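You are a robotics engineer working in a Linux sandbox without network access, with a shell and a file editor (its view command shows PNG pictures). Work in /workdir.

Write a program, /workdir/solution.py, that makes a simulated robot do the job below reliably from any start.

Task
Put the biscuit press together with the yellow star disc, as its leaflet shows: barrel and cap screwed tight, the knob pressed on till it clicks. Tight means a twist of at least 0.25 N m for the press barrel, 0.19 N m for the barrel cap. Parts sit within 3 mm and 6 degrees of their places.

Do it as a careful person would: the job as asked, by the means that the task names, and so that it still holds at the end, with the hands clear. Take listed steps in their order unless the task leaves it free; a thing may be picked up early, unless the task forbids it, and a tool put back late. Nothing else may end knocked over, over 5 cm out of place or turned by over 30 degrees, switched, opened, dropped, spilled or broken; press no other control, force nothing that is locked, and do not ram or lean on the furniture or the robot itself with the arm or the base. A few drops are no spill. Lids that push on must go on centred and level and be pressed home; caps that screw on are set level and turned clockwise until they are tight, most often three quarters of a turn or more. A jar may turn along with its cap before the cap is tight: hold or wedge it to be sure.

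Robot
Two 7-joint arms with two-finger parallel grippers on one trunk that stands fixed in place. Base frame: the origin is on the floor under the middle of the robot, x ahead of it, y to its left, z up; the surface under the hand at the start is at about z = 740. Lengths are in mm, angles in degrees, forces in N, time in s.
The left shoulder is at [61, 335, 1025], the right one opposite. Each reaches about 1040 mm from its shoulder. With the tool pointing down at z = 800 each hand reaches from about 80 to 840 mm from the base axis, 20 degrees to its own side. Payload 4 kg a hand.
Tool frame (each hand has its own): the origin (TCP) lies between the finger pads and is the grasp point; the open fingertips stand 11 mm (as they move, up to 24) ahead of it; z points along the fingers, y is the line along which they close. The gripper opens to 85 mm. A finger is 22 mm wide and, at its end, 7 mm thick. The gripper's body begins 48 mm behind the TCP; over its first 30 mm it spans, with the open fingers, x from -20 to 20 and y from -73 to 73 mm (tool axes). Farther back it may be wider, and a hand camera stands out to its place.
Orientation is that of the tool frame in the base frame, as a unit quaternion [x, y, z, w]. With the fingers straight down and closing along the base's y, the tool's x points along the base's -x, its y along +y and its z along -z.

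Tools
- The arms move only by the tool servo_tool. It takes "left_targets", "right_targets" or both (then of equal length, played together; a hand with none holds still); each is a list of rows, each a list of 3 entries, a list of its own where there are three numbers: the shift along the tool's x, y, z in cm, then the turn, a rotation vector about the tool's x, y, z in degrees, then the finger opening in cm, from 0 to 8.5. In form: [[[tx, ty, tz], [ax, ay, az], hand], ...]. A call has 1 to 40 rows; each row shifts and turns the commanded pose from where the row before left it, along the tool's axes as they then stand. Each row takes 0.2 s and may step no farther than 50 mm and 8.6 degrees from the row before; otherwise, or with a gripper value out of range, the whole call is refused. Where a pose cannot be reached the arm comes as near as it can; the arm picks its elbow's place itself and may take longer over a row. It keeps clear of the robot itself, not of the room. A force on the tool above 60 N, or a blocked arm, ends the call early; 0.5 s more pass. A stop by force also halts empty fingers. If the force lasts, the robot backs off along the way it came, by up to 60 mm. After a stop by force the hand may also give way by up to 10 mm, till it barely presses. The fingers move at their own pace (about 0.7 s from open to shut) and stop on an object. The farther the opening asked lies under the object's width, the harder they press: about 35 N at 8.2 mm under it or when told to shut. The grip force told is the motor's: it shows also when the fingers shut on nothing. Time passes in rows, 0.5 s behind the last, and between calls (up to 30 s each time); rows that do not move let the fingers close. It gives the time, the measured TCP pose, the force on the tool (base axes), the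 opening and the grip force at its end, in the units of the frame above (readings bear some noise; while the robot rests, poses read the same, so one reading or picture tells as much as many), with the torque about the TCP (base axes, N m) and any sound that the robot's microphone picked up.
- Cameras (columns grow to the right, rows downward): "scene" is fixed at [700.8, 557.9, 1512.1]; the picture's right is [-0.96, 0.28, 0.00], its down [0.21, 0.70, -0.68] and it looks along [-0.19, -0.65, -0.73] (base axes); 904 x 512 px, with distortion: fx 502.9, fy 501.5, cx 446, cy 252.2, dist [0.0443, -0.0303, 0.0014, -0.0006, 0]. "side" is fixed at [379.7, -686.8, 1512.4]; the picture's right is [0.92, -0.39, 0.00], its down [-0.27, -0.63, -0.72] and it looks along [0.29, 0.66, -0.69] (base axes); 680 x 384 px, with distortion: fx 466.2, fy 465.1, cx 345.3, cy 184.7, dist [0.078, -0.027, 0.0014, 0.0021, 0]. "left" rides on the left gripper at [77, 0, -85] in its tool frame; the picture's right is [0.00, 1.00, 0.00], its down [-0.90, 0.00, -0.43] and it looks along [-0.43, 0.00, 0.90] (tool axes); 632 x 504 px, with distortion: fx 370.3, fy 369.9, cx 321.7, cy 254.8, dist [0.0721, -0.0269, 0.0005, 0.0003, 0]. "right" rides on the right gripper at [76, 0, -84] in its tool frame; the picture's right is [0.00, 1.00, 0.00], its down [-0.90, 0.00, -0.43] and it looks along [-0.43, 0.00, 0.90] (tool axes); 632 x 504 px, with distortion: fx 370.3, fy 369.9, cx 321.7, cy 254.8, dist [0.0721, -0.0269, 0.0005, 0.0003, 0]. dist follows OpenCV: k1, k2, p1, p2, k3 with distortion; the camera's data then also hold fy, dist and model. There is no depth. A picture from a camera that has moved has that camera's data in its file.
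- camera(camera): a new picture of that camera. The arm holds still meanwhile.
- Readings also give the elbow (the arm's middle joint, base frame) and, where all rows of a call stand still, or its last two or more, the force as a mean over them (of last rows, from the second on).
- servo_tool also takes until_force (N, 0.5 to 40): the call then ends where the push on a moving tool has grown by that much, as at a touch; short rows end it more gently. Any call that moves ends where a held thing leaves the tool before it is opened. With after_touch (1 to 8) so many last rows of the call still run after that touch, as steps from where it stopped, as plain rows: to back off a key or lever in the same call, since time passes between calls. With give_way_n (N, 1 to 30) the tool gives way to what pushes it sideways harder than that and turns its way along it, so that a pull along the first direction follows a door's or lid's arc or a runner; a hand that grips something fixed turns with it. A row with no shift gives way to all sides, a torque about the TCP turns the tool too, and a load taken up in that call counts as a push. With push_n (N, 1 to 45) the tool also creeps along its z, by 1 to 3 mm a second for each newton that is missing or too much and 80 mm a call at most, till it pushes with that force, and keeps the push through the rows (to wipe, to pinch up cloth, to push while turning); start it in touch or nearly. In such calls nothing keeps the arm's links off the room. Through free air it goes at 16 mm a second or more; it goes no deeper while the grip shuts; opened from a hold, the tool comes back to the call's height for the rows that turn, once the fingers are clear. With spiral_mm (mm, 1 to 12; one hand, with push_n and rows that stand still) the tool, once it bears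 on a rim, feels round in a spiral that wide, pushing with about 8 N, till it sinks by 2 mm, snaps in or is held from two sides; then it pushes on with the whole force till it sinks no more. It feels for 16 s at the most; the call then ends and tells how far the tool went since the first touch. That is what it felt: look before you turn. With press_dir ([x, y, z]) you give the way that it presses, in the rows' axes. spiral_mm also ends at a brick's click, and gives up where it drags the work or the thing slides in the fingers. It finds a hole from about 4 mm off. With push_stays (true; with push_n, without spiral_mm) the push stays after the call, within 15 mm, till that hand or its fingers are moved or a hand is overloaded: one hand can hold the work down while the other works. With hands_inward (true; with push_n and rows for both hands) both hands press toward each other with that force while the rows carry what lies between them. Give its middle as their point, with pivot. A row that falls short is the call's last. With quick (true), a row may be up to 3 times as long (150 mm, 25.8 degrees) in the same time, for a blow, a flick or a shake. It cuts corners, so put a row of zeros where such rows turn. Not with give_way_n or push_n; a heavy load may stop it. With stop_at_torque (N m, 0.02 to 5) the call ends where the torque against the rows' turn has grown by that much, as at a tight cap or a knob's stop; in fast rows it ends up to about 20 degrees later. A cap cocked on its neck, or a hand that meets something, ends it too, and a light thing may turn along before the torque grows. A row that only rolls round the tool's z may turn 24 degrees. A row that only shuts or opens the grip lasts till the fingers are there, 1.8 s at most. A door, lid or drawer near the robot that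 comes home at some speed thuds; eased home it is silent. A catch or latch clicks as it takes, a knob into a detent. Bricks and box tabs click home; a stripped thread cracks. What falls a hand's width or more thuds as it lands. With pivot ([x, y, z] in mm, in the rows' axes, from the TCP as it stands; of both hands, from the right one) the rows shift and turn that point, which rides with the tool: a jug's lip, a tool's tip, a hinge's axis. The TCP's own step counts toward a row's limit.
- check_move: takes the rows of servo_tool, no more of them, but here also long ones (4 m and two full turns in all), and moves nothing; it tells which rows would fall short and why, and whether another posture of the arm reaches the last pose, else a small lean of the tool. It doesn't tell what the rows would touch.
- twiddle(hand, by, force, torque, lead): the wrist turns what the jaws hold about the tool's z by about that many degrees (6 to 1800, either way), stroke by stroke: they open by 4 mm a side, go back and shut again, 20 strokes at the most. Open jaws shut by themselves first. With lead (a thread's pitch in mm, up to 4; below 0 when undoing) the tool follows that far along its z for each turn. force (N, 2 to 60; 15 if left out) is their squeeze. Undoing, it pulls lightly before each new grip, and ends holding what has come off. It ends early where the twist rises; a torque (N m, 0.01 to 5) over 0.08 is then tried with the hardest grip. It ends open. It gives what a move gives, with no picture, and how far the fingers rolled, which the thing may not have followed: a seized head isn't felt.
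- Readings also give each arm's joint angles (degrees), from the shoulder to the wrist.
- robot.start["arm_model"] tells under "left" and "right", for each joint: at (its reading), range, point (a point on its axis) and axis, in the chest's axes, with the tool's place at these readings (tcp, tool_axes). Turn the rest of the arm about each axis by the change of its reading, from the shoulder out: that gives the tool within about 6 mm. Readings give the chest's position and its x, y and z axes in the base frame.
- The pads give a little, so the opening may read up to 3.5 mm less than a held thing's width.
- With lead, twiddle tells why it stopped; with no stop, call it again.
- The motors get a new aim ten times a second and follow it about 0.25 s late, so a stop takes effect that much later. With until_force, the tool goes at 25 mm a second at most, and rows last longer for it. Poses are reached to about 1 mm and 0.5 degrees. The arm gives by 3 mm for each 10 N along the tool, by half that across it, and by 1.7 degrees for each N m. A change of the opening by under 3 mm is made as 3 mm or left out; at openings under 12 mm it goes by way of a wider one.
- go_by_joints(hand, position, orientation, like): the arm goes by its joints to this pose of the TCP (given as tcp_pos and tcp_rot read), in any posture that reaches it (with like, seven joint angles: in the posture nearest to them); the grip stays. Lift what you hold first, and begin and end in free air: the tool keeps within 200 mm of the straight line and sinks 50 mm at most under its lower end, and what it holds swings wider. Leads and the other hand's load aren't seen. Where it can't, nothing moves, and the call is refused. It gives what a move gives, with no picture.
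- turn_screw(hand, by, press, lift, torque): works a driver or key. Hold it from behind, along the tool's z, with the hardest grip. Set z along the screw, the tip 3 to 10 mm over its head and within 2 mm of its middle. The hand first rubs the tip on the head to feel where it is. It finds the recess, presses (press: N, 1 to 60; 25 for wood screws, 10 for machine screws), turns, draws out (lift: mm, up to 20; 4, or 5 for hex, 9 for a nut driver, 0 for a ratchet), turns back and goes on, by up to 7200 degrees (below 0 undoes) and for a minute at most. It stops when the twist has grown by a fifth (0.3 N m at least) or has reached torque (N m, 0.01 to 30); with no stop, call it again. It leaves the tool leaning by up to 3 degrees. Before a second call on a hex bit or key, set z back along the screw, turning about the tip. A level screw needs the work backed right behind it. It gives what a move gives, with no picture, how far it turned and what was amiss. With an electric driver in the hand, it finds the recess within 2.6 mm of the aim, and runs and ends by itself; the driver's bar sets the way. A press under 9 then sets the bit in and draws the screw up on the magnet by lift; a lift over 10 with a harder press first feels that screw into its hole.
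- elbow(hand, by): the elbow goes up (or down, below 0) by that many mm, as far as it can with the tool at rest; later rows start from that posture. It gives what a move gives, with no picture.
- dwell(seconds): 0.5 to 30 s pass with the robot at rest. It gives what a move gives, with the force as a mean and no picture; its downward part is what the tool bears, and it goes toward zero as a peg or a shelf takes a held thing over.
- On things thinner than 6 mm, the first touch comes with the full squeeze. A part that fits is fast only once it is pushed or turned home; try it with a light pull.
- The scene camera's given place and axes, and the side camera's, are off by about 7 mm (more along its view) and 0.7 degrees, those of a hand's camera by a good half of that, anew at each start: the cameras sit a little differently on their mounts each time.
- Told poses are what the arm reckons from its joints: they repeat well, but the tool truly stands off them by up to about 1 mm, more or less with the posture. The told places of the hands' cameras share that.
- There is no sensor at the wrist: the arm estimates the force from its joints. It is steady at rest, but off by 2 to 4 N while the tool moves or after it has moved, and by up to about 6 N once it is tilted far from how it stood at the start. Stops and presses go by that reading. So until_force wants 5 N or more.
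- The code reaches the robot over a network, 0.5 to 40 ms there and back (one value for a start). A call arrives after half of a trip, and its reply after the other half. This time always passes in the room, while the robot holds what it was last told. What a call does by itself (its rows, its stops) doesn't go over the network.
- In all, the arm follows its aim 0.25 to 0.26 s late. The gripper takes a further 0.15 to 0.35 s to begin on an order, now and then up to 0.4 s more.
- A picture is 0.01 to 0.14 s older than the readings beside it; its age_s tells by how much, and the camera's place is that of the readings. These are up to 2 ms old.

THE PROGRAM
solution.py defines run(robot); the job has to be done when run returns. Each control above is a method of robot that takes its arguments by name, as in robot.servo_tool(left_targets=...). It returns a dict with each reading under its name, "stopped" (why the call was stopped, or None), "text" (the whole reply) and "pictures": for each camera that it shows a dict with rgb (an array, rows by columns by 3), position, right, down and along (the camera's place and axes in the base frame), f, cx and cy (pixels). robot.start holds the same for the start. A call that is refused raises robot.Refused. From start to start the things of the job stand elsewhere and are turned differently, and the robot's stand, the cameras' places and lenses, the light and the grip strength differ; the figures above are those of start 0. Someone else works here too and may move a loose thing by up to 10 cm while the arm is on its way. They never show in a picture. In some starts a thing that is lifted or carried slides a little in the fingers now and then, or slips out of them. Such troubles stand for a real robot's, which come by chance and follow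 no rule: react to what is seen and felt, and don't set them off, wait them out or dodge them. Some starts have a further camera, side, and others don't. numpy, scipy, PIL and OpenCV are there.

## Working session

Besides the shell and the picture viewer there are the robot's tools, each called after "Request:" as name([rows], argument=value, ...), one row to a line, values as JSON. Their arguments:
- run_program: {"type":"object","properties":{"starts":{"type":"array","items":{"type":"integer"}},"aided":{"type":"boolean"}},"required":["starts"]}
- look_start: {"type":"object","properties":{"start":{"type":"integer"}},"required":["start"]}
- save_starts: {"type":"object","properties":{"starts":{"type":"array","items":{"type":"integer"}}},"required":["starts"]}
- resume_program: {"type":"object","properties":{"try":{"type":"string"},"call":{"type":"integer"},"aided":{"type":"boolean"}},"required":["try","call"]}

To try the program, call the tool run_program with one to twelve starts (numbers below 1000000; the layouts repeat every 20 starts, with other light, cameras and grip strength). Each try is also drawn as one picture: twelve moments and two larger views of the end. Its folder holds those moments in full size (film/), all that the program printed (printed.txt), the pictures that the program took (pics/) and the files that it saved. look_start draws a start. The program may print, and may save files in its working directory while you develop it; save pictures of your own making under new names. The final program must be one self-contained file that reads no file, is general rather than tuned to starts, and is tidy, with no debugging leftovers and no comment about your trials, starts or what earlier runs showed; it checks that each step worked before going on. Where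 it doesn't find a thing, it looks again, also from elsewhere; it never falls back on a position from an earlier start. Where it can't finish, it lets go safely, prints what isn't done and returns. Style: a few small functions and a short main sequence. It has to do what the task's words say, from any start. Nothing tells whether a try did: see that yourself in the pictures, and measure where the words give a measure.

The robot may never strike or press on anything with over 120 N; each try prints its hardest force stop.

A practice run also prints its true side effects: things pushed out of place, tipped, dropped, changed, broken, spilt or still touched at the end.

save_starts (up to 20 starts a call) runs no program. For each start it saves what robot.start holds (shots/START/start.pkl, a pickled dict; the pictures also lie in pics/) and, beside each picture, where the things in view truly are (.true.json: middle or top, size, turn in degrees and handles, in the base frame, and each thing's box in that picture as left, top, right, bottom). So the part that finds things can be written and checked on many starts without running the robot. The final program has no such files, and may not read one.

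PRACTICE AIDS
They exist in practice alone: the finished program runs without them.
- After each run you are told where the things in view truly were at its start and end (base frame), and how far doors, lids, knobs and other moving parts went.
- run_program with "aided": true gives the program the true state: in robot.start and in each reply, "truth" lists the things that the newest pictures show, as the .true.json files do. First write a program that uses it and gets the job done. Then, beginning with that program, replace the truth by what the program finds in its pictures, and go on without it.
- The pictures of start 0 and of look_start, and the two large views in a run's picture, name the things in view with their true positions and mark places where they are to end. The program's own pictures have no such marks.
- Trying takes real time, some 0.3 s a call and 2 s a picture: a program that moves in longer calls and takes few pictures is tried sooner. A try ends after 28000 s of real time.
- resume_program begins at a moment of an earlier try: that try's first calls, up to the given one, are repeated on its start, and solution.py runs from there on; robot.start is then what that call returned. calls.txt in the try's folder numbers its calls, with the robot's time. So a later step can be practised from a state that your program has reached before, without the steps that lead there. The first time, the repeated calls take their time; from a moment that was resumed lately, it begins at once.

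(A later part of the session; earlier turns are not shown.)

```bash
cd /workdir; cat src/30_arm.py; cat src/40_table.py
```

```text
# ---------------------------------------------------------------- one arm

class Arm:
    UPPER, FORE, WRIST, NEAREST, FARTHEST = 420, 314, 309.5, 335, 724
    AT_EASE = [-23, 17, 0, 97, 0, 66, 84]

    def __init__(self, robot, side):
        self.robot, self.side, self.reply = robot, side, robot.start
        self.sign = 1 if side == 'left' else -1
        self.table, self.asked = 740.0, 85.0
        self.shoulder = np.array([61, 335 * self.sign, 1025 - self.table])
        self.mount = self.pose.inv() @ camera_pose(robot.start['pictures'][side], self.table)
        self.camera_error, self.camera_doubt = Pose([0, 0, 0]), 7
        self.part = self.hold = None
        self.hold_unsure = self.clicked = False
        self.parking = Pose([440, 500 * self.sign, 275], hand_turn(120 * self.sign))

    def read(self, name):
        return np.array(self.reply[f'{self.side}_{name}'], float)

    @property
    def pose(self):
        return Pose(self.read('tcp_pos') - UP * self.table, Rotation.from_quat(self.read('tcp_rot')).as_matrix())

    @property
    def opening(self):
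        return float(self.read('gripper_width'))

    @property
    def joints(self):
        return self.read('joint angles')

    @property
    def tangled(self):
        """Whether shoulder or wrist has flipped over, or a joint is at its end."""
        return min(self.joints[1], self.joints[5]) < 0 or np.abs(self.joints).max() > 173

    @property
    def pinch(self):
        """The point of the held part's axis that lies between the pads, in the tool frame."""
        return self.hold.p + self.hold.axis * ((UP * (fingertip(self.part.width) - 10) - self.hold.p) @ self.hold.axis)

    def grips(self, width):
        return width - 4 < self.opening < width + 3

    def boxes(self, opening=None):
        """The hand, with what it holds."""
        boxes = hand_boxes(self.asked if opening is None else opening)
        if not self.part:
            return boxes
        held = (self.hold @ body_of(self.part)).reshape(-1, 16, 3)
        return np.concatenate([hand_boxes(self.part.width), np.stack([held.min(1), held.max(1)], 1)])

    def look(self):
        return View(self.robot.camera(camera=self.side)['pictures'][self.side], self)

    def stretch(self, tool):
        return tool.p - self.WRIST * tool.axis - self.shoulder

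    def elbow_for(self, tool):
        """The elbow at its highest, from the shoulder."""
        out = self.stretch(tool)
        length = np.linalg.norm(out)
        lift = np.arccos(np.clip((self.UPPER ** 2 + length ** 2 - self.FORE ** 2) / (2 * self.UPPER * length), -1, 1))
        return spin(unit(np.cross(out, UP)) * np.degrees(lift)) @ out * self.UPPER / length

    def wrist(self, tool):
        """Twist, bend and roll of the wrist with the elbow at its highest. The last joint reads 180 less the roll."""
        out, across = self.stretch(tool), tool.R[:, 1]
        forearm = out - self.elbow_for(tool)
        hinge = np.cross(forearm, tool.axis)
        roll = self.sign * bearing([across @ hinge, np.cross(across, hinge) @ tool.axis])
        return angle(np.cross(UP, out), hinge), angle(forearm, tool.axis), (roll + 20) % 360 - 20

    def reaches(self, tool):
        out = self.stretch(tool)
        if not self.NEAREST < np.linalg.norm(out) < self.FARTHEST or self.elbow_for(tool) @ unit(flat(out)) < 50:
            return False
        twist, bend, roll = self.wrist(tool)
        return twist < 110 and 25 < bend < 112 and 0 < roll < 320

    def effort(self, tool):
        """A rough price for taking this pose: travel, lean and joints near their ends count."""
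        stretch, (twist, bend, roll) = np.linalg.norm(self.stretch(tool)), self.wrist(tool)
        return (np.linalg.norm(tool.p - self.pose.p) / 100 + abs(roll + self.joints[6] - 180) / 80
                + abs(roll - 150) / 40 + angle(tool.axis, -UP) / 3 + max(stretch - 670, 400 - stretch, 0) / 10
                + max(twist - 45, 0) / 4 + max(55 - bend, bend - 95, 0) / 2 + max(30 - roll, roll - 295, 0) / 2)

    def eased(self, tool):
        """The pose, pulled toward the shoulder and righted as far as the arm's length and the wrist's bend demand."""
        for _ in range(20):
            out = self.stretch(tool)
            over = np.linalg.norm(flat(out)) - np.sqrt((self.FARTHEST + 3) ** 2 - out[2] ** 2)
            nearer = tool.shifted(-unit(flat(out)) * max(over, 0))
            if self.wrist(nearer)[1] < 113:
                break
            tool = tool.turned(swing(tool.axis, -UP) / 15, tool.p)
        return nearer

    def between(self, start, goal, step, turn):
        """Poses from after start up to goal, turning the way round that the wrist can follow."""
        ends = []
        for tool in (start, goal):
            lean = swing(-UP, tool.axis)
            yaw = bearing(spin(-lean) @ -tool.R[:, 0])
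            wound = bearing(tool.p - self.shoulder) + self.sign * self.wrist(tool)[2]
            ends.append(np.r_[tool.p, yaw + 360 * round((wound - yaw) / 360), lean])
        change = ends[1] - ends[0]
        count = int(max(np.linalg.norm(change[:3]) / step, np.linalg.norm(change[3:]) / turn)) + 1
        way = [ends[0] + change * i / count for i in range(1, count)]
        return [self.eased(Pose(x[:3], spin(x[4:]) @ hand_turn(x[3]))) for x in way] + [goal]

    def rows(self, goals, step=38, turn=7.5, longest=(48, 8.4)):
        rows, last = [], self.pose
        for goal in goals:
            for pose in self.between(last, goal, step, turn):
                change, last = last.inv() @ pose, pose
                shift, rotvec = change.p, rotvec_of(change.R)
                count = int(max(np.linalg.norm(shift) / longest[0], np.linalg.norm(rotvec) / longest[1])) + 1
                for i in range(count):
                    along = spin(rotvec * i / count).T @ shift / count
                    rows.append([list(along / 10), list(rotvec / count), self.asked / 10])
            rows.append([[0, 0, 0], [0, 0, 0], self.asked / 10])
        return rows

    def can(self, goals):
        rows = self.rows(goals, 140, 28, (999, 99))[:40]
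        return 'every row is in reach' in self.robot.check_move(**{self.side + '_targets': rows})['text']

    def send(self, rows, **stops):
        """Plays the rows; tells whether they were stopped."""
        for i in range(0, len(rows), 40):
            self.reply = self.robot.servo_tool(**{self.side + '_targets': rows[i:i + 40]}, **stops)
            self.clicked |= bool(re.search('heard.*(snap|click)', self.reply['text']))
            if self.part and not self.grips(self.part.width):
                raise Trouble(f'the {self.part.name} slipped out of the fingers')
            if self.reply['stopped']:
                return True
        return False

    def move(self, *goals, within=3, step=38, **stops):
        """Goes through the goals, and for the last one again if it is missed by that many mm."""
        for _ in range(2):
            if self.send(self.rows(goals, step), **stops):
                raise Trouble(f'the {self.side} arm was stopped: {self.reply["stopped"]}')
            goals = goals[-1:]
            if not within < apart(self.pose, goals[0]) < 25:
                break
        if apart(self.pose, goals[0]) > 8:
            raise Trouble(f'the {self.side} arm fell short')

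    def trim(self, goal, within=0.55):
        """The joints move in small jerks: inches on till the tool, or the underside of what it holds, is in place."""
        point = self.hold.p if self.part else np.zeros(3)
        for _ in range(8):
            off = goal @ point - self.pose @ point
            if np.linalg.norm(off * [1, 1, 0.6]) < within:
                break
            self.send(self.rows([self.pose.shifted(off / 2)]))

    def unwind(self, joint):
        """Rolls the wrist to this reading of its last joint."""
        by = self.sign * (joint - self.joints[6])
        count = int(abs(by) / 20) + 1
        self.send([[[0, 0, 0], [0, 0, by / count], self.asked / 10]] * count)

    def rise(self, by):
        self.send(self.rows([self.eased(self.pose.shifted(UP * by))], step=20))

    def touch(self, depth, force=6):
        """Lowers the tool till it meets something; tells whether it did."""
        return self.send(self.rows([self.pose.shifted(-UP * depth)], step=max(1.5, depth / 38)), until_force=force)

    def lower(self, expected, depth):
        """Lowers the tool till it bears, twice if it stops over the expected height; tells whether it got there."""
        end = self.pose.p[2] - depth
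        self.touch(depth)
        if self.pose.p[2] > expected:
            self.touch(self.pose.p[2] - end)
        return self.pose.p[2] <= expected

    def torque(self):
        """The twist about the vertical that the tool bears at rest."""
        self.reply = self.robot.dwell(seconds=0.5)
        return self.read('ft_torque')[2]

    def fingers(self, opening):
        self.asked = float(np.clip(opening, 0, 85))
        self.send([[[0, 0, 0], [0, 0, 0], self.asked / 10]])
        self.send([[[0, 0, 0], [0, 0, 0], self.asked / 10]])

    def let_go(self, opening):
        self.part = self.hold = None
        self.fingers(opening)

    def raise_elbow(self):
        """The elbow drifts down as the arm moves about; this brings it back up."""
        if abs(self.joints[2]) > 25:
            self.reply = self.robot.elbow(hand=self.side, by=300)

    def untangle(self):
        """Goes high and then to the parking place, in the posture that leaves the joints most room."""
        self.rise(max(290 - self.pose.p[2], 0))
        place, turn = self.parking.p + UP * self.table, Rotation.from_matrix(self.parking.R).as_quat()
        with contextlib.suppress(self.robot.Refused):
            self.reply = self.robot.go_by_joints(hand=self.side, position=list(place), orientation=list(turn),
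                                                 like=self.AT_EASE)


# ---------------------------------------------------------------- the table: what is where, and the ways over it

LOOKOUTS = ((630, -240), (630, 130), (480, -60), (740, -60), (540, -400), (480, 240), (740, -330), (740, 260), (340, 0))
SURE = 0.68


def price(arm, tool, boxes, points):
    """The arm's effort for this pose, and more for coming near the points or the leaflets."""
    if not arm.reaches(tool) or lowest(boxes[:11], tool) < 0.5:
        return np.inf
    room = gap(boxes, tool, points)
    nearness = 200 / (room + 1) if room > 0 else 200 - 20 * room if room > -9 else np.inf
    return arm.effort(tool) + nearness + overreach(boxes, tool) / 3


class Table:
    def __init__(self, robot):
        self.arms = [Arm(robot, 'left'), Arm(robot, 'right')]
        self.troubles = Trouble, robot.Refused, cv2.error, np.linalg.LinAlgError
        self.first_views = [View(robot.start['pictures'][arm.side], arm) for arm in self.arms]
        self.places, self.clutter = {}, np.zeros((0, 3))
        self.hints, self.doubted = [], set()       # where lost parts were last; parts that a glance has missed
        self.fallen = set()                        # parts that have been dropped and may lean on something
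        self.needed = PARTS                        # the parts whose places must be known to go on
        self.chosen, self.unlucky = [], []         # the tool pose last chosen; those after which trouble came
        self.site, self.fitted = None, []          # where the press is built; the parts on the foot
        self.together = False                      # both hands are at the press
        self.ends_known = False                    # it is known which end of the barrel goes down
        self.threaded = False                      # the barrel has taken the thread

    def other(self, arm):
        return self.arms[arm is self.arms[0]]

    def missing(self, among=PARTS):
        elsewhere = [*self.places, *self.fitted, *(arm.part for arm in self.arms)]
        return [part for part in among if part not in elsewhere]

    def lose(self, part, near):
        self.places.pop(part, None)
        self.hints.append(flat(near))
        self.ends_known &= part is not BARREL

    def take_for_fallen(self, part, near):
        self.fitted = [other for other in self.fitted if other is not part]
        self.fallen.add(part)
        self.lose(part, near)

    def seat(self, part):
        return self.places[FOOT].shifted(UP * part.seat)

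    def things(self, but=()):
        """(part, pose) of all parts on the table, the fitted ones included."""
        things = list(self.places.items()) + [(part, self.seat(part)) for part in self.fitted if FOOT in self.places]
        return [thing for thing in things if thing[0] not in but]

    def model(self, part, anywhere=False):
        """What to look for. The barrel veils the foot that it stands in; a wide search takes a fitted cap along."""
        changes = {} if anywhere or part.hollow is None else {'hollow': None}
        if part is FOOT and (BARREL in self.fitted or BARREL in self.places and self.places[BARREL].p[2] > 100):
            changes['veil'] = (((27, 22), (132, 23.4)),)
        if part is FOOT and (self.fitted or part not in self.fallen):
            changes['rests'] = FOOT.rests[:1]
        if part is FOOT and CAP in self.fitted and anywhere:
            cap = tuple((z + CAP.seat + 2.5, r) for z, r in CAP.pieces[0])
            changes.update(hollow=None, pieces=FOOT.pieces + (cap,))
        return part._replace(**changes) if changes else part

    def search(self, view, part):
        return search(view, self.model(part, anywhere=True), part in self.fallen)

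    def obstacles(self, but=()):
        return np.concatenate([self.clutter] + [pose @ body_of(part) for part, pose in self.things(but)])

    def unblocked(self, view, arm, part, pose):
        """The view without what stands between the camera and this part."""
        def distance(thing):
            return np.linalg.norm(middle_of(*thing) - view.camera.p)

        others = self.things([part] + [inner for inner in self.fitted[:3] if part is FOOT])
        held = [(arm.part, view.tool @ arm.hold)] if arm.part else []
        return view.behind(held + [thing for thing in others if distance(thing) < distance((part, pose))])

    def look(self, arm):
        """Takes a picture, brings the places of the parts in it up to date and drops those that are gone."""
        view = arm.look()
        for part, pose in list(self.places.items()):
            model, part_view = self.model(part), self.unblocked(view, arm, part, pose)
            if in_view(part_view, model, pose) < 0.7 or np.linalg.norm(pose.p - view.camera.p) > 450:
                continue
            sight = refit(part_view, model, pose, 15 + view.doubt)
            if sight.score < (0.85 if part in self.fallen else SURE):
                sights = [s for s in self.search(view, part) if np.linalg.norm(s.pose.p - pose.p) < 190]
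                sight = sights[0] if sights and sights[0].score > 0.82 else sight
            if sight.score > 0.6:
                self.places[part] = sight.pose
            elif sight.score < 0.3 and part not in self.doubted:
                self.doubted.add(part)
                self.lose(part, pose.p)
        return view

    def see(self, arm, view, part, least=0.6):
        """The exact pose of a part that should be in this view."""
        for lost in self.missing(self.needed):
            raise Trouble(f'the {lost.name} is no longer where it was')
        pose = self.places[part]
        sight = refit(self.unblocked(view, arm, part, pose), self.model(part), pose, 8 + 2 * view.doubt)
        if sight.score < least or sight.share < 0.3:
            self.lose(part, pose.p)
            self.fallen |= {part} - {FOOT}
            raise Trouble(f'the {part.name} is not seen where it was')
        self.places[part] = sight.pose
        return sight.pose

    def find(self, arm, part, least=0.6):
        return self.see(arm, self.look(arm), part, least)

    def route(self, arm, goal, opening=None):
        """Up, over and down to the goal, no higher than the things on the way demand or the other hand allows."""
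        other, boxes = self.other(arm), arm.boxes(opening)
        ribs = [np.linspace(*corners(box).reshape(2, 4, 3), 6) for box in other.boxes()]
        hand = other.pose @ np.reshape(ribs, (-1, 3))
        points = np.concatenate([self.obstacles(), hand])
        floor = max([190 if part in (FOOT, PLUNGER, BARREL) else 60 for part in self.missing()], default=0)
        ends = raised = [arm.pose, goal]
        allowed = max(overreach(boxes, end) for end in ends) + 5
        for z in range(50, 400, 25):
            higher = [arm.eased(end.shifted(UP * max(z - end.p[2], 0))) for end in ends]
            if any(gap(boxes, tool, hand) < min(gap(boxes, end, hand), 20) for tool, end in zip(higher, ends)):
                break
            raised = higher
            if all(gap(boxes, tool, points) > 22 and lowest(boxes, tool) > floor + 25
                   and overreach(boxes, tool) < allowed for tool in raised[:1] + arm.between(*raised, 25, 12)):
                break
        return [tool for tool, end in zip(raised, ends) if tool.p[2] > end.p[2] + 1] + [goal]

    def park(self, arm):
        if apart(arm.pose, arm.parking) > 30:
            arm.move(*self.route(arm, arm.parking), within=8)
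            arm.raise_elbow()

    def make_way(self, arm):
        if not self.together:
            self.park(self.other(arm))

    def untangle(self, arm):
        for each in (self.other(arm), arm):
            with contextlib.suppress(*self.troubles):
                self.park(each)
        arm.untangle()

    def go(self, arm, goal, opening=None):
        self.make_way(arm)
        way = self.route(arm, goal, max(arm.asked, opening or 0))
        if opening is not None:
            arm.asked = opening
        arm.move(*way, within=6)
        arm.raise_elbow()

    def choose(self, options, what):
        """The cheapest of the (price, arm, poses, ...) options whose poses the arm can really go through."""
        def total(option):
            return option[0] + sum(max(25 - apart(option[2][-1], tool) / 3, 0) for tool in self.unlucky)

        for arm in self.arms:
            if arm.tangled and not arm.part:
                self.untangle(arm)
        for _, arm, poses, *rest in sorted((option for option in options if option[0] < np.inf), key=total)[:16]:
            self.make_way(arm)
            if arm.can(self.route(arm, poses[0]) + list(poses[1:])):
                self.chosen = poses[-1:]
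                return arm, poses, *rest
        raise Trouble(f'there is no way to {what}')

    def look_over(self, spot, earlier):
        """Looks at a spot from high up, from another side than the earlier views."""
        options = []
        for arm, yaw, lean in itertools.product(self.arms, range(0, 360, 20), (0, 15, -15, 30, -30)):
            R = hand_turn(yaw, lean)
            camera = np.r_[spot[:2], 0] - R @ unit(np.array([-0.28, 0, 1])) * 400
            tool = Pose(camera - R @ arm.mount.p, R)
            if arm.reaches(tool) and tool.p[2] > 240 and not overreach(arm.boxes(), tool):
                same = sum(max(150 - np.linalg.norm(camera - view.camera.p), 0) for view in earlier)
                options.append((arm.effort(tool) + same / 5 + 40 * bool(arm.part), arm, [tool]))
        arm, (tool,) = self.choose(options, 'look over the table')
        self.go(arm, tool, None if arm.part else 85)
        view = self.look(arm)
        return view.behind([(arm.part, view.tool @ arm.hold)] if arm.part else [])

    def survey(self, urgent):
        """Looks for the missing parts till each shows at the same place in two pictures. Only the urgent ones must."""
        views, self.first_views, guesses = self.first_views, [], {part: [] for part in PARTS}
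        spots = itertools.cycle(LOOKOUTS)
        for turn in range(12):
            unsure = [self.weigh(part, guesses[part], views) for part in self.missing()]
            if not self.missing():
                self.hints.clear()
                return self.note_clutter(views)
            unsure = [spot for spot in unsure if spot is not None and turn >= 2 and turn % 3]
            spot = self.hints.pop() if self.hints else unsure[0] if unsure else next(spots)
            views.append(self.look_over(np.clip(spot[:2], (330, -450), (760, 350)), views))
        self.fallen.update(self.missing())
        self.needed = [part for part in PARTS if part in urgent or part not in self.missing()]
        self.note_clutter(views)
        for lost in self.missing(self.needed):
            if self.site and FOOT in self.places and self.places[FOOT].axis[2] > 0.9:
                self.fitted.append(lost)  # it may have fallen into the press, which is felt next
            raise Trouble(f'the {lost.name} is nowhere to be seen')

    def weigh(self, part, guesses, views):
        """Tests all guesses for a part in all views. Places the part, or gives the spot worth another look."""
        model = self.model(part, anywhere=True)
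        for view in views:
            if ('searched', part) not in view.maps:
                view.maps['searched', part] = True
                guesses += [(s.pose, {}) for s in self.search(view, part) if s.score > 0.55 and not any(
                    np.linalg.norm(flat(middle_of(part, s.pose) - middle_of(*thing))) < 25 for thing in self.things())]
        for (pose, sights), view in itertools.product(guesses, views):
            if view not in sights:
                sights[view] = refit(view, model, pose, 12 + 2 * view.doubt)
        support = []
        for pose, sights in guesses:
            least = 0.55 if pose.axis[2] < -0.7 else 0.45
            support.append(sum(s.share * (s.score - least - np.linalg.norm(s.pose.p - pose.p) / 120)
                               for s in sights.values() if s.share > 0.6))
        if max(support, default=0) <= 0:
            return None
        pose, sights = guesses[np.argmax(support)]
        good = [s for s in sights.values() if s.share > 0.6 and s.score > SURE]
        if len(good) > 1:
            self.places[part] = max(good, key=lambda s: s.score * s.share).pose
            return None
        return middle_of(part, pose)

    def note_clutter(self, views):
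        """Keeps the spots where something coloured lies that is no part of the press."""
        if len(self.clutter) or not views:
            return
        votes = np.zeros(SPOTS.shape[:2])
        for view in views:
            chroma, shown = view.from_above(np.ptp(view.rgb, axis=2) / (view.rgb.max(2) + 25), 15)
            votes += np.where(chroma > 0.17, 1, -0.9) * shown
        spots = SPOTS[::2, ::2][cv2.morphologyEx(np.uint8(votes > 0), cv2.MORPH_OPEN, np.ones((3, 3)))[::2, ::2] > 0]
        for part, pose in self.things():
            body = pose @ body_of(part)
            spots = spots[np.linalg.norm(spots[:, None] - flat(body), axis=2).min(1) > (4 if part is DISC else 22)]
        self.clutter = spots + UP * 22 * (spots[:, :1] < 760)
```

```bash
cd /workdir; cat src/20_vision.py; cat dev/build.sh dev/exp_short.py dev/exp_grip.py dev/footer.py dev/exp_a.py
```

```text
# ---------------------------------------------------------------- seeing

def sample(image, uv):
    uv = np.atleast_3d(uv.astype(np.float32).T).T
    if not uv.size:
        return np.zeros(uv.shape[:2] + image.shape[2:], image.dtype)
    return cv2.remap(image, uv[..., 0], uv[..., 1], cv2.INTER_LINEAR, borderMode=cv2.BORDER_REPLICATE)


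def camera_pose(picture, table):
    axes = np.array([picture['right'], picture['down'], picture['along']]).T
    return Pose(np.array(picture['position']) - UP * table, Rotation.from_matrix(axes).as_matrix())


def tint(rgb, glare, hue):
    """How strongly each pixel shows the hue. In bright light strong colours drift, teal pales and yellow washes out."""
    hues, low, high = cv2.cvtColor(rgb, cv2.COLOR_RGB2HSV)[..., 0], rgb.min(2), rgb.max(2)
    strength = (high - low) / (high + 25)
    off = hues - hues.clip(hue[0], hue[1] + 50 * (strength - 0.45).clip(0, 0.15))
    if hue == TEAL:
        strength *= (low / 50 - 1).clip(1, 3)
    level = np.minimum(strength, 0.5) * np.exp(-0.5 * (off / 6) ** 2)
    if hue == ORANGE:  # it bleeds into the dark around it
        level *= (1.5 * (high - low) / (cv2.dilate(high - low, np.ones((7, 7))) + 1)).clip(0, 1)
    return level + 0.25 * cv2.GaussianBlur(glare, (0, 0), 0.7) * (hue == YELLOW)


class View:
    """One picture of a hand camera, with the camera's and the tool's pose."""

    def __init__(self, picture, arm):
        rgb = picture['rgb'].astype(np.float32)
        pixels = rgb[:300:4, ::4].reshape(-1, 3) + 1
        cast = np.median(pixels / pixels.mean(1, keepdims=True), axis=0).astype(np.float32)
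        self.rgb, self.glare = np.minimum(rgb / cast, 255 / cast.max()), (rgb[..., :2].min(2) / 25 - 9).clip(0, 1)
        self.told = camera_pose(picture, arm.table)
        self.camera, self.tool = self.told @ arm.camera_error, self.told @ arm.mount.inv()
        self.K = np.array([[picture['f'], 0, picture['cx']],
                           [0, picture.get('fy', picture['f']), picture['cy']], [0, 0, 1]])
        self.dist = np.array(picture.get('dist', np.zeros(5)), float)
        self.doubt, self.maps = arm.camera_doubt, {}
        self.clear = np.zeros(rgb.shape[:2], np.uint8)
        self.clear[4:-22, 4:-4] = 1
        for box in hand_boxes(arm.opening)[:6]:
            self.hide(self.tool @ corners(np.maximum(box, [-99, -99, -40])))

    def project(self, points):
        q = (points - self.camera.p) @ self.camera.R
        x, y = np.moveaxis(q[..., :2] / np.maximum(q[..., 2:], 1), -1, 0).clip(-1.3, 1.3)
        k1, k2, p1, p2, k3 = self.dist
        r = x * x + y * y
        grow = 1 + r * (k1 + r * (k2 + r * k3))
        xy = np.stack([x * grow + 2 * p1 * x * y + p2 * (r + 2 * x * x),
                       y * grow + 2 * p2 * x * y + p1 * (r + 2 * y * y)], -1)
        return xy * self.K.diagonal()[:2] + self.K[:2, 2]

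    def on_level(self, uv, z):
        """Where the ray through a pixel meets the height z."""
        ray = self.camera.R @ np.append(cv2.undistortPoints(uv.reshape(1, 1, 2), self.K, self.dist), 1)
        return self.camera.p + ray * (z - self.camera.p[2]) / ray[2]

    def hide(self, points):
        """Marks the picture as blocked by the convex body with these corners."""
        hull = cv2.convexHull(self.project(points).round().astype(np.int32))
        cv2.fillConvexPoly(self.clear, hull, 0)

    def behind(self, things):
        """This view, blocked by the given (part, pose) pairs."""
        view = copy.copy(self)
        view.clear = self.clear.copy()
        for part, pose in things:
            for piece in part.pieces:
                view.hide(pose @ rings([(z, r + 1.5) for z, r in piece], 24))
        return view

    def shows(self, uv):
        return sample(self.clear, uv).reshape(uv.shape[:-1]) > 0

    def likeness(self, hue):
        """How much each pixel looks like a part of this hue, or like a pale one."""
        if hue not in self.maps:
            rgb = cv2.GaussianBlur(self.rgb, (0, 0), 0.7)
            self.maps[hue] = np.log(rgb.min(2) + 20) if hue is None else tint(rgb, self.glare, hue)
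        return self.maps[hue]

    def from_above(self, image, z):
        """An image of this view, laid onto the grid of table spots at height z."""
        uv = self.project(SPOTS + UP * z)
        return sample(image, uv), self.shows(uv)


CELL = 4
SPOTS = np.stack(np.meshgrid(np.arange(240, 880, CELL), np.arange(-560, 480, CELL), [0], indexing='ij'), -1)[:, :, 0]
Sight = namedtuple('Sight', 'pose score share')
score_of = operator.attrgetter('score')


def outline(view, part, pose, spacing=2.5):
    """Points of the part's silhouette (part frame) and their outward normals in the picture."""
    hulls = []
    for piece in part.pieces + part.veil:
        points = rings(piece)
        uv = view.project(pose @ points).astype(np.float32)
        order = cv2.convexHull(uv, returnPoints=False)[:, 0]
        step = np.roll(uv[order], -1, 0) - uv[order]
        length = np.linalg.norm(step, axis=1) + 1e-6
        hulls.append((points[order], uv[order], step, length, step[:, ::-1] * [1, -1] / length[:, None]))
    found = []
    for points, uv, step, length, normal in hulls[:len(part.pieces)]:
        ends = np.cumsum(length)
        along = np.arange(0, ends[-1], spacing)
        i = np.searchsorted(ends, along)
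        part_way = (1 - (ends[i] - along) / length[i])[:, None]
        at = uv[i] + step[i] * part_way
        free = np.ones(len(at), bool)
        for k, (_, other, _, _, out) in enumerate(hulls):
            if other is not uv:
                shines_through = (k >= len(part.pieces)) & (np.arange(len(at)) % 4 == 0)
                free &= shines_through | ((at @ out.T - (other * out).sum(1)).max(1) > 2)
        on_part = points[i] + (np.roll(points, -1, 0) - points)[i] * part_way
        found.append(np.c_[on_part, normal[i]][free])
    found = np.concatenate(found)
    return found[:, :3], found[:, 3:]


def edges(view, part, pose, reach):
    """Outline points and normals, the edge found by each, and whether it is seen and whether it is sharp."""
    points, normal = outline(view, part, pose)
    uv = view.project(pose @ points)
    steps = np.arange(-reach - 2.5, reach + 2.6, 0.5)
    lines = uv[:, None] + normal[:, None] * steps[:, None]
    level = sample(view.likeness(part.hue), lines)
    fall = level[:, 2:-8] - level[:, 8:-2]
    crest = (fall >= maximum_filter1d(fall, 5)) & (fall > np.maximum(0.05, 0.25 * fall.max(1, keepdims=True)))
    crest[:, [0, -1]] = False
    best = np.argmax(crest * np.arange(fall.shape[1]), axis=1)
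    each = np.arange(len(best))
    across = sample(view.rgb, lines)[each[:, None], best[:, None] + np.arange(11)]
    across = across - across[:, -2:].mean(1, keepdims=True)
    inner = across[:, :2].mean(1)
    inside = np.einsum('ijk,ik->ij', across, inner) / ((inner ** 2).sum(1, keepdims=True) + 1e-3)
    offset = steps[best + 5] + ((inside.clip(-0.2, 1.2).sum(1) - 5.5) / 2).clip(-1, 1)
    seen = view.shows(uv - normal * 2)
    return points, normal, uv + normal * offset[:, None], seen, seen & crest.any(1)


def misfit(view, pose, points, normal, edge):
    return ((view.project(pose @ points) - edge) * normal).sum(1)


def solve(residuals, x, scale, rounds=3):
    """Robust least squares. x counts in standard deviations and is drawn to zero."""
    for _ in range(rounds):
        r = residuals(x)
        J = np.stack([(residuals(x + step) - r) / 0.01 for step in 0.01 * np.eye(len(x))], 1)
        weighted = J.T / (1 + (r / scale) ** 2)
        x = x - np.linalg.solve(weighted @ J + np.eye(len(x)), weighted @ r + x)
    return x


def fit(view, part, guess, slack, axes=np.eye(3), reach=5):
    """Fits the part's silhouette. slack: how far it may shift and turn along and about the given axes."""
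    slack, x = np.array(slack, float), np.zeros(6)
    pivot = guess @ (UP * part.grip)

    def placed(x):
        return guess.turned(axes @ (x * slack)[3:], pivot).shifted(axes @ (x * slack)[:3])

    for reach in [r for r in (18, 9, 5, 3, 2) if r <= reach]:
        points, normal, edge, seen, sharp = edges(view, part, placed(x), reach)
        if sharp.sum() < 8:
            return Sight(guess, 0, seen.sum() / max(len(seen), 1))
        found = points[sharp], normal[sharp], edge[sharp]
        x = solve(lambda x: misfit(view, placed(x), *found), x, reach / 3)
    good = np.abs(misfit(view, placed(x), *found)) < 1
    plausible = np.exp(-0.3 * max(np.abs(x).max() - 2.5, 0) ** 2)
    return Sight(placed(x), plausible * good.sum() / seen.sum(), seen.mean())


def slide(view, part, guess, radius):
    """Shifts the guess over the table, within radius, to where its outline best meets edges."""
    if ('slope', part.hue) not in view.maps:
        smooth = cv2.GaussianBlur(view.likeness(part.hue), (0, 0), 1.3)
        view.maps['slope', part.hue] = cv2.merge(np.gradient(smooth)[::-1])
    middle = middle_of(part, guess)
    scale = view.K[0, 0] / np.linalg.norm(middle - view.camera.p)
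    points, normal = outline(view, part, guess, 5 * scale)
    steps = np.linspace(-radius * scale, radius * scale, 2 * int(min(radius * scale / 2, 20)) + 3)
    shifts = np.stack(np.meshgrid(steps, steps), -1).reshape(-1, 2)
    uv = view.project(guess @ points) + shifts[:, None]
    slope = sample(view.maps['slope', part.hue], uv) * view.shows(uv)[..., None]
    outward = -np.einsum('ijk,jk->ij', slope, normal)
    along = np.abs(np.einsum('ijk,jk->ij', slope, normal[:, ::-1] * [1, -1]))
    strength = np.tanh((outward - along).clip(0) / 0.03).sum(1) / max(len(points), 1)
    best = np.argmax(strength)
    return strength[best], guess.shifted(view.on_level(view.project(middle) + shifts[best], middle[2]) - middle)


def has_star(view, pose):
    """Whether a circle round the disc's middle crosses six points of a hole."""
    circle = sample(view.rgb, view.project(pose @ rings([(height_of(DISC), 8)], 48)))[0]
    waves = np.linalg.norm(np.fft.rfft(circle, axis=0), axis=1)
    return waves[6] > 0.6 * np.linalg.norm(waves[1:])


def has_colour(view, part, pose):
    """Whether the outline's inside suits the part: its hue or none, a star in a pale disc, open only in the foot."""
    points, normal = outline(view, part, pose)
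    within = view.project(pose @ points) - 2.5 * normal
    within = within[view.shows(within)]
    if len(within) < 10:
        return False
    rgb, like = sample(view.rgb, within)[0], np.median(sample(view.likeness(part.hue), within))
    strength = np.percentile(np.ptp(rgb, axis=1) / (rgb.max(1) + 25), 60)
    if part.hue is None:
        return strength < 0.2
    if part is DISC:
        return min(like, strength) > 0.3 or like > 0.08 and has_star(view, pose)
    if like < 0.22 or part.hollow is None or part.hollow and pose.axis[2] < 0.7:
        return like > 0.22
    inner = view.project(pose @ rings([(30 if part.veil else 13, 15)]))
    rim = view.project(pose @ rings([(part.pieces[0][1][0], 26.5)]))
    teal = view.likeness(TEAL) * (view.rgb.max(2) + 25)
    inner, rim, wall = (sample(teal, uv)[0][view.shows(uv)] for uv in (inner, rim, within))
    if min(len(inner), len(rim)) <= 20:
        return bool(part.veil)
    full = max(np.percentile(rim, 60), np.median(wall) * bool(part.veil))
    return (np.mean(inner < 0.5 * full) > 0.2) == part.hollow


def shows_underside(view, pose):
    """Whether the standing foot has its broad face up, which is flat where the other end falls away to the thread."""
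    circles = (view.project(pose @ rings([(height_of(FOOT), r)])) for r in (21.5, 26.3))
    inner, outer = (sample(view.rgb, circle)[0].sum(1) + 30 for circle in circles)
    return np.median(np.abs(np.log(inner / outer))) < 0.2


def in_view(view, part, pose):
    """The share of the part that the picture would show."""
    return view.shows(view.project(pose @ body_of(part))).mean()


def refit(view, part, guess, radius=12):
    """The part resting as in guess, but up to radius away from it."""
    if in_view(view, part, guess) < 0.3:
        return Sight(guess, 0, 0)
    lying = abs(guess.axis[2]) < 0.7
    slack, near = [10, 10, view.doubt + 0.8, 0, 0, 8 * lying], slide(view, part, guess, radius)[1]
    sight = fit(view, part, near, slack)
    for pose, reach in ((near, 9), (near, 18), (guess, 9)):
        if sight.score < 0.85:
            sight = max(sight, fit(view, part, pose, slack, reach=reach), key=score_of)
    way = middle_of(part, sight.pose) - view.camera.p if view.doubt else UP
    level = sight.pose.shifted(way * (guess.p[2] - sight.pose.p[2]) / way[2])
    return Sight(level, sight.score * has_colour(view, part, sight.pose), sight.share)


def leaning(view, part, guess):
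    """The part near the guess, propped up at any slant. If its distance is in doubt, it is taken to touch the table."""
    tilts = [0 * X] + [spin(UP * yaw) @ X * 22 for yaw in range(0, 360, 90)]
    sight = max((fit(view, part, guess.turned(tilt, middle_of(part, guess)), [10, 10, 10, 15, 15, 15], reach=9)
                 for tilt in tilts), key=score_of)
    axis = sight.pose.axis
    R = spin(swing(guess.axis, axis)) @ guess.R if abs(axis[2]) > 0.7 else tipped(bearing(axis), angle(axis, UP))
    pose = Pose(sight.pose.p, R)
    bottom = (pose @ body_of(part))[:, 2].min()
    score = (sight.score - 0.05) * (-2.5 - view.doubt < bottom < 26 and has_colour(view, part, pose))
    way = middle_of(part, pose) - view.camera.p
    return Sight(pose.shifted(-way * bottom / way[2]) if view.doubt else pose, score, sight.share)


def at_rest(part, pose):
    """Whether the part lies in one of the ways that it can on a flat top."""
    return any(abs(angle(pose.axis, UP) - tilt) + abs(pose.p[2] - z) < 1 for tilt, z in part.rests)


def blobs(view, part, count):
    """Spots on the table that stand out in the part's colour, the strongest first."""
    level, shown = view.from_above(view.likeness(part.hue), 15)
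    weight = shown.astype(np.float32)
    near, wide = (cv2.GaussianBlur(level * weight, (0, 0), s) / (cv2.GaussianBlur(weight, (0, 0), s) + 1e-3)
                  for s in (13 / CELL, 34 / CELL))
    rise = (near - wide) * weight
    peak = (rise >= cv2.dilate(rise, np.ones((13, 13)))) & (rise > 0.03)
    return SPOTS[peak][np.argsort(-rise[peak])][:count]


def search(view, part, fallen):
    """All places where this picture seems to show the part at rest, the likeliest first."""
    guesses = []
    for spot, (tilt, z) in itertools.product(blobs(view, part, 6 if part.hue else 14), part.rests):
        lying = 45 < tilt < 135
        back = height_of(part) / 2 if part is not PLUNGER else 5
        tries = []
        for yaw in range(0, 180 if part is BARREL else 360, 12) if lying else [0]:
            R = tipped(yaw, tilt)
            tries.append(slide(view, part, Pose(spot + UP * z - flat(R[:, 2]) * back, R), 15 + 0.4 * back * lying))
        guesses.append(max(tries, key=lambda t: t[0]))
    guesses.sort(key=lambda t: -t[0])
    sights = [refit(view, part, pose, 8) for strength, pose in guesses[:2 + 2 * len(part.rests)] if strength > 0.2]
    sights = sorted((s for s in sights if s.share > 0.6), key=score_of, reverse=True)
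    sights += [leaning(view, part, s.pose) for s in sights[:3] if fallen and sights[0].score < 0.9]
    return sorted(sights, key=score_of, reverse=True)


def camera_error_from(sightings):
    """The offset of a camera from its told place that makes all (view, pose) sightings of the foot agree."""
    found = []
    for view, pose in sightings:
        sight = fit(view, FOOT, Pose(pose.p), [10, 10, 10, 0, 0, 0], reach=9)
        points, normal, edge, _, sharp = edges(view, FOOT, sight.pose, 2)
        found.append((copy.copy(view), points[sharp], normal[sharp], edge[sharp]))
    middle = np.median([flat(pose.p) for _, pose in sightings], axis=0)

    def unpack(x):
        return Pose(x[:3] * [4, 4, 7], spin(x[3:6] * 0.4)), Pose(middle + [10 * x[6], 10 * x[7], 0])

    def residuals(x):
        error, foot = unpack(x)
        for view, *_ in found:
            view.camera = view.told @ error
        return np.concatenate([misfit(view, foot, *rest) / 4 for view, *rest in found])

    x = solve(residuals, solve(residuals, np.zeros(8), 10), 0.2)
    return *unpack(x), 4 * np.percentile(np.abs(residuals(x)), 85)


#!/bin/bash
# build.sh [final] [extra.py]: concatenates the pieces into solution.py
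cd /workdir
cat src/[0-9]*.py > solution.py
if [ "$1" != final ]; then cat dev/footer.py "$@" >> solution.py; fi
python3 -c "import solution" && wc -l solution.py; rm -rf __pycache__
_fp=fit_part
class _Enough(Exception): pass
def fit_part(table,part):
    if part is BARREL: stand_back(table); raise _Enough('enough')
    return _fp(table,part)
_tb.format_exc=(lambda f: lambda: '' if 'enough' in f() else f())(_tb.format_exc)
def _run(robot):
    table=Table(robot)
    for arm in table.arms: arm.untangle()
    for step, arm in itertools.product((feel_table, calibrate), table.arms): attempt(table, step, arm)
    options = ways_to_take(table, DISC, table.places[DISC], table.obstacles([DISC]))
    arm, (above, planned), table.places[DISC], grip = table.choose(options, 'take')
    table.go(arm, above, 62); out=[]
    for over in (3.4,3.4,3.4,2.7,2.7,2.7,2,2,2,1.3,1.3,1.3,0.6,0.6,0.6,0,0,0):
        try: pose=table.find(arm, DISC)
        except Trouble: out.append('gone'); break
        tool=(pose@grip); tool=tool.shifted(tool.axis*(over-2)+tool.R[:,1]*(len(out)%3-1)*1.5)
        arm.move(tool.shifted(UP*10)); arm.move(tool,step=5,until_force=10); arm.trim(tool,0.8)
        dz=arm.pose.p[2]-tool.p[2]
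        arm.fingers(DISC.width-9); w=arm.opening
        arm.look(); t=_tr(DISC)
        out.append('%.1f:w%.1f,t%s'%(over-dz,w,t and t['tilt']))
        arm.fingers(62)
        if w<43: break
        arm.move(above)
    print(arm.side,'lean %.0f'%angle(tool.axis,-UP),' '.join(out))


# ================= development logging (not part of the final program) =================
import time as _time, pickle as _pickle, traceback as _tb
np.set_printoptions(precision=1, suppress=True, linewidth=220)
_NAMES={'foot':'biscuit press foot','press':'biscuit press foot','yellow disc':'yellow star disc','barrel':'press barrel','plunger':'press plunger','cap':'barrel cap','knob':'plunger knob'}
class _D: t=0; truth=[]; log=None; views=[]; depth=0; n=0; calls=0; table=None
def _L(*a):
    if _D.log is None: _D.log=open('log.txt','w')
    print('%6.1f c%d'%(_D.t,_D.calls),'  '*_D.depth,*a,file=_D.log,flush=True)
def _tr(part):
    for t in _D.truth:
        if t['name']==_NAMES[part.name]: return t
def _cmp(part,pose):
    t=_tr(part)
    if not t: return ''
    p=[q for q in PARTS if _NAMES[q.name]==t['name']][0]
    return 'err %s true %s tilt %s yaw %s'%(middle_of(p,pose)+UP*740-t['centre'],t['centre'],t['tilt'],t['yaw'])
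def _ps(p): return '%s yaw %.0f lean %.1f'%(p.p,bearing(spin(swing(p.axis,-UP))@-p.R[:,0]),angle(p.axis,-UP))
_STD=('time','left_','right_','chest','right joints','left joints')
def _extra(r): return ' | '.join(l for l in r['text'].split('\n') if not l.startswith(_STD))[:400]
class _Robot:
    def __init__(s,r): s._r=r; s.start=r.start; s.Refused=r.Refused
    def __getattr__(s,k):
        f=getattr(s._r,k)
        def g(**kw):
            try: r=f(**kw)
            except s.Refused as e: _L('REFUSED',k,e); raise
            _D.calls+=1
            if 'time' in r: _D.t=r['time']
            if k=='camera':
                _D.truth=r.get('truth') or []
                if isinstance(_D.truth,dict): _D.truth=_D.truth['things']
            elif k=='check_move':
                if 'every row is in reach' not in r['text']: _L('check',list(kw)[0][:1],r['text'].replace('\n',' ')[:260])
            else:
                sd='left' if 'left_targets' in kw or kw.get('hand')=='left' else 'right'
                if k=='dwell': _L('dwell T',r['left_ft_torque'],r['right_ft_torque'],'F',r['left_wrist_force'],r['right_wrist_force'],_extra(r))
                else:
                    p=Pose(np.array(r[sd+'_tcp_pos'])-UP*740,Rotation.from_quat(r[sd+'_tcp_rot']).as_matrix())
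                    _L('.',sd[0].upper(),k[:5],len(kw.get(sd+'_targets',[])),{a:b for a,b in kw.items() if 'targets' not in a and a not in('hand','position','orientation','like')} or '',_ps(p),'w',r[sd+'_gripper_width'],'F',r[sd+'_wrist_force'],'J',np.array(r[sd+'_joint angles']).round().astype(int),'ez',round(r[sd+'_elbow'][2]-740),_extra(r).replace('the force on the tool changed by as much as was asked; the commanded pose now','force')[:300])
            return r
        return g
def _wrap(owner,name,before=None,after=None):
    f=owner[name] if isinstance(owner,dict) else getattr(owner,name)
    def g(*a,**k):
        if before: _L('>',name,before(*a,**k))
        _D.depth+=bool(before)
        try: r=f(*a,**k)
        except Trouble as e:
            if not hasattr(e,'seen'): e.seen=1; _L('TROUBLE in',name,e)
            raise
        finally: _D.depth-=bool(before)
        if after:
            m=after(r,*a,**k)
            if m is not None: _L('=',name,m)
        return r
    if isinstance(owner,dict): owner[name]=g
    else: setattr(owner,name,g)
def _nm(*a,**k): return ' '.join(getattr(x,'name',getattr(x,'side','')) for x in a if isinstance(x,(Part,Arm)))
_G=globals()
for _n in ('pick','set_down','feel_table','place_foot','calibrate','insert','screw','withdraw','fit_part','centre','tip_out','look_round'): _wrap(_G,_n,_nm)
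_wrap(_G,'feel_top',_nm,lambda r,*a:'%.1f'%r)
_wrap(Table,'survey',_nm,lambda r,t,*a,**k:'; '.join('%s %s ax %s'%(p.name,q.p,q.axis) for p,q in t.places.items())+' clutter %d'%len(t.clutter))
_wrap(Table,'lose',None,lambda r,t,p,near:'LOST %s %s'%(p.name,near))
_wrap(Table,'see',None,lambda r,t,arm,v,p,*a:'%s %s score %.2f share %.2f %s'%(p.name,r.p,_D.last.score,_D.last.share,_cmp(p,r)))
_wrap(Table,'choose',None,lambda r,t,options,what:'%s price %.0f of %d/%d'%(what,[o[0] for o in options if o[2] is r[1]][0],sum(o[0]<np.inf for o in options),len(options)))
def _keep(r,*a): _D.last=r
_wrap(_G,'refit',None,_keep)
def _keepfit(r,*a,**k): _D.fits.append(r.score)
_D.fits=[]
_wrap(_G,'fit',None,_keepfit)
def _mh0(arm,v): _D.fits=[]; _D.h0=arm.hold; return ''
_wrap(_G,'measure_hold',_mh0,lambda r,arm,v:'%s moved %s (underside %s) turned %s scores %s %s'%(arm.part.name,arm.hold@(UP*arm.part.grip)-_D.h0@(UP*arm.part.grip),arm.hold.p-_D.h0.p,swing(_D.h0.axis,arm.hold.axis),' '.join('%.2f'%x for x in _D.fits),_cmp(arm.part,v.tool@arm.hold)))
_wrap(_G,'camera_error_from',None,lambda r,*a:'%s %s foot %s res %.2f'%(r[0].p,np.round(rotvec_of(r[0].R),2).tolist(),r[1].p,r[2]))
_View=View.__init__
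def _view(self,picture,arm):
    _View(self,picture,arm)
    t=_D.table
    e=dict(n=len(_D.views),call=_D.calls,side=arm.side,pic={k:v for k,v in picture.items() if k!='rgb'},png=cv2.imencode('.png',picture['rgb'])[1].tobytes(),table=arm.table,w=arm.opening,error=(arm.camera_error.p,arm.camera_error.R),mount=(arm.mount.p,arm.mount.R),doubt=arm.camera_doubt,truth=_D.truth,part=arm.part and arm.part.name,hold=arm.part and (arm.hold.p,arm.hold.R),places={p.name:(q.p,q.R) for p,q in t.places.items()},fitted=[p.name for p in t.fitted])
    _D.views.append(e); _L('view',e['n'],arm.side)
View.__init__=_view
_Table=Table.__init__
def _table(self,robot): _D.table=self; self.places={}; self.fitted=[]; _Table(self,robot)
Table.__init__=_table
_run=run
def run(robot):
    t0=_time.process_time()
    try: _run(_Robot(robot))
    except Exception: _L(_tb.format_exc()); print(_tb.format_exc()[-700:])
    finally:
        _pickle.dump(_D.views,open('views.pkl','wb')); print('t=%.0f calls=%d views=%d cpu=%.0f'%(_D.t,_D.calls,len(_D.views),_time.process_time()-t0))
def _run(robot):
    table=_resumed(robot)
    table.take_for_fallen(BARREL,table.places[BARREL].p)
    withdraw(table)
    for part in PARTS[2:]: attempt(table,fit_part,part)
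    stand_back(table)
```

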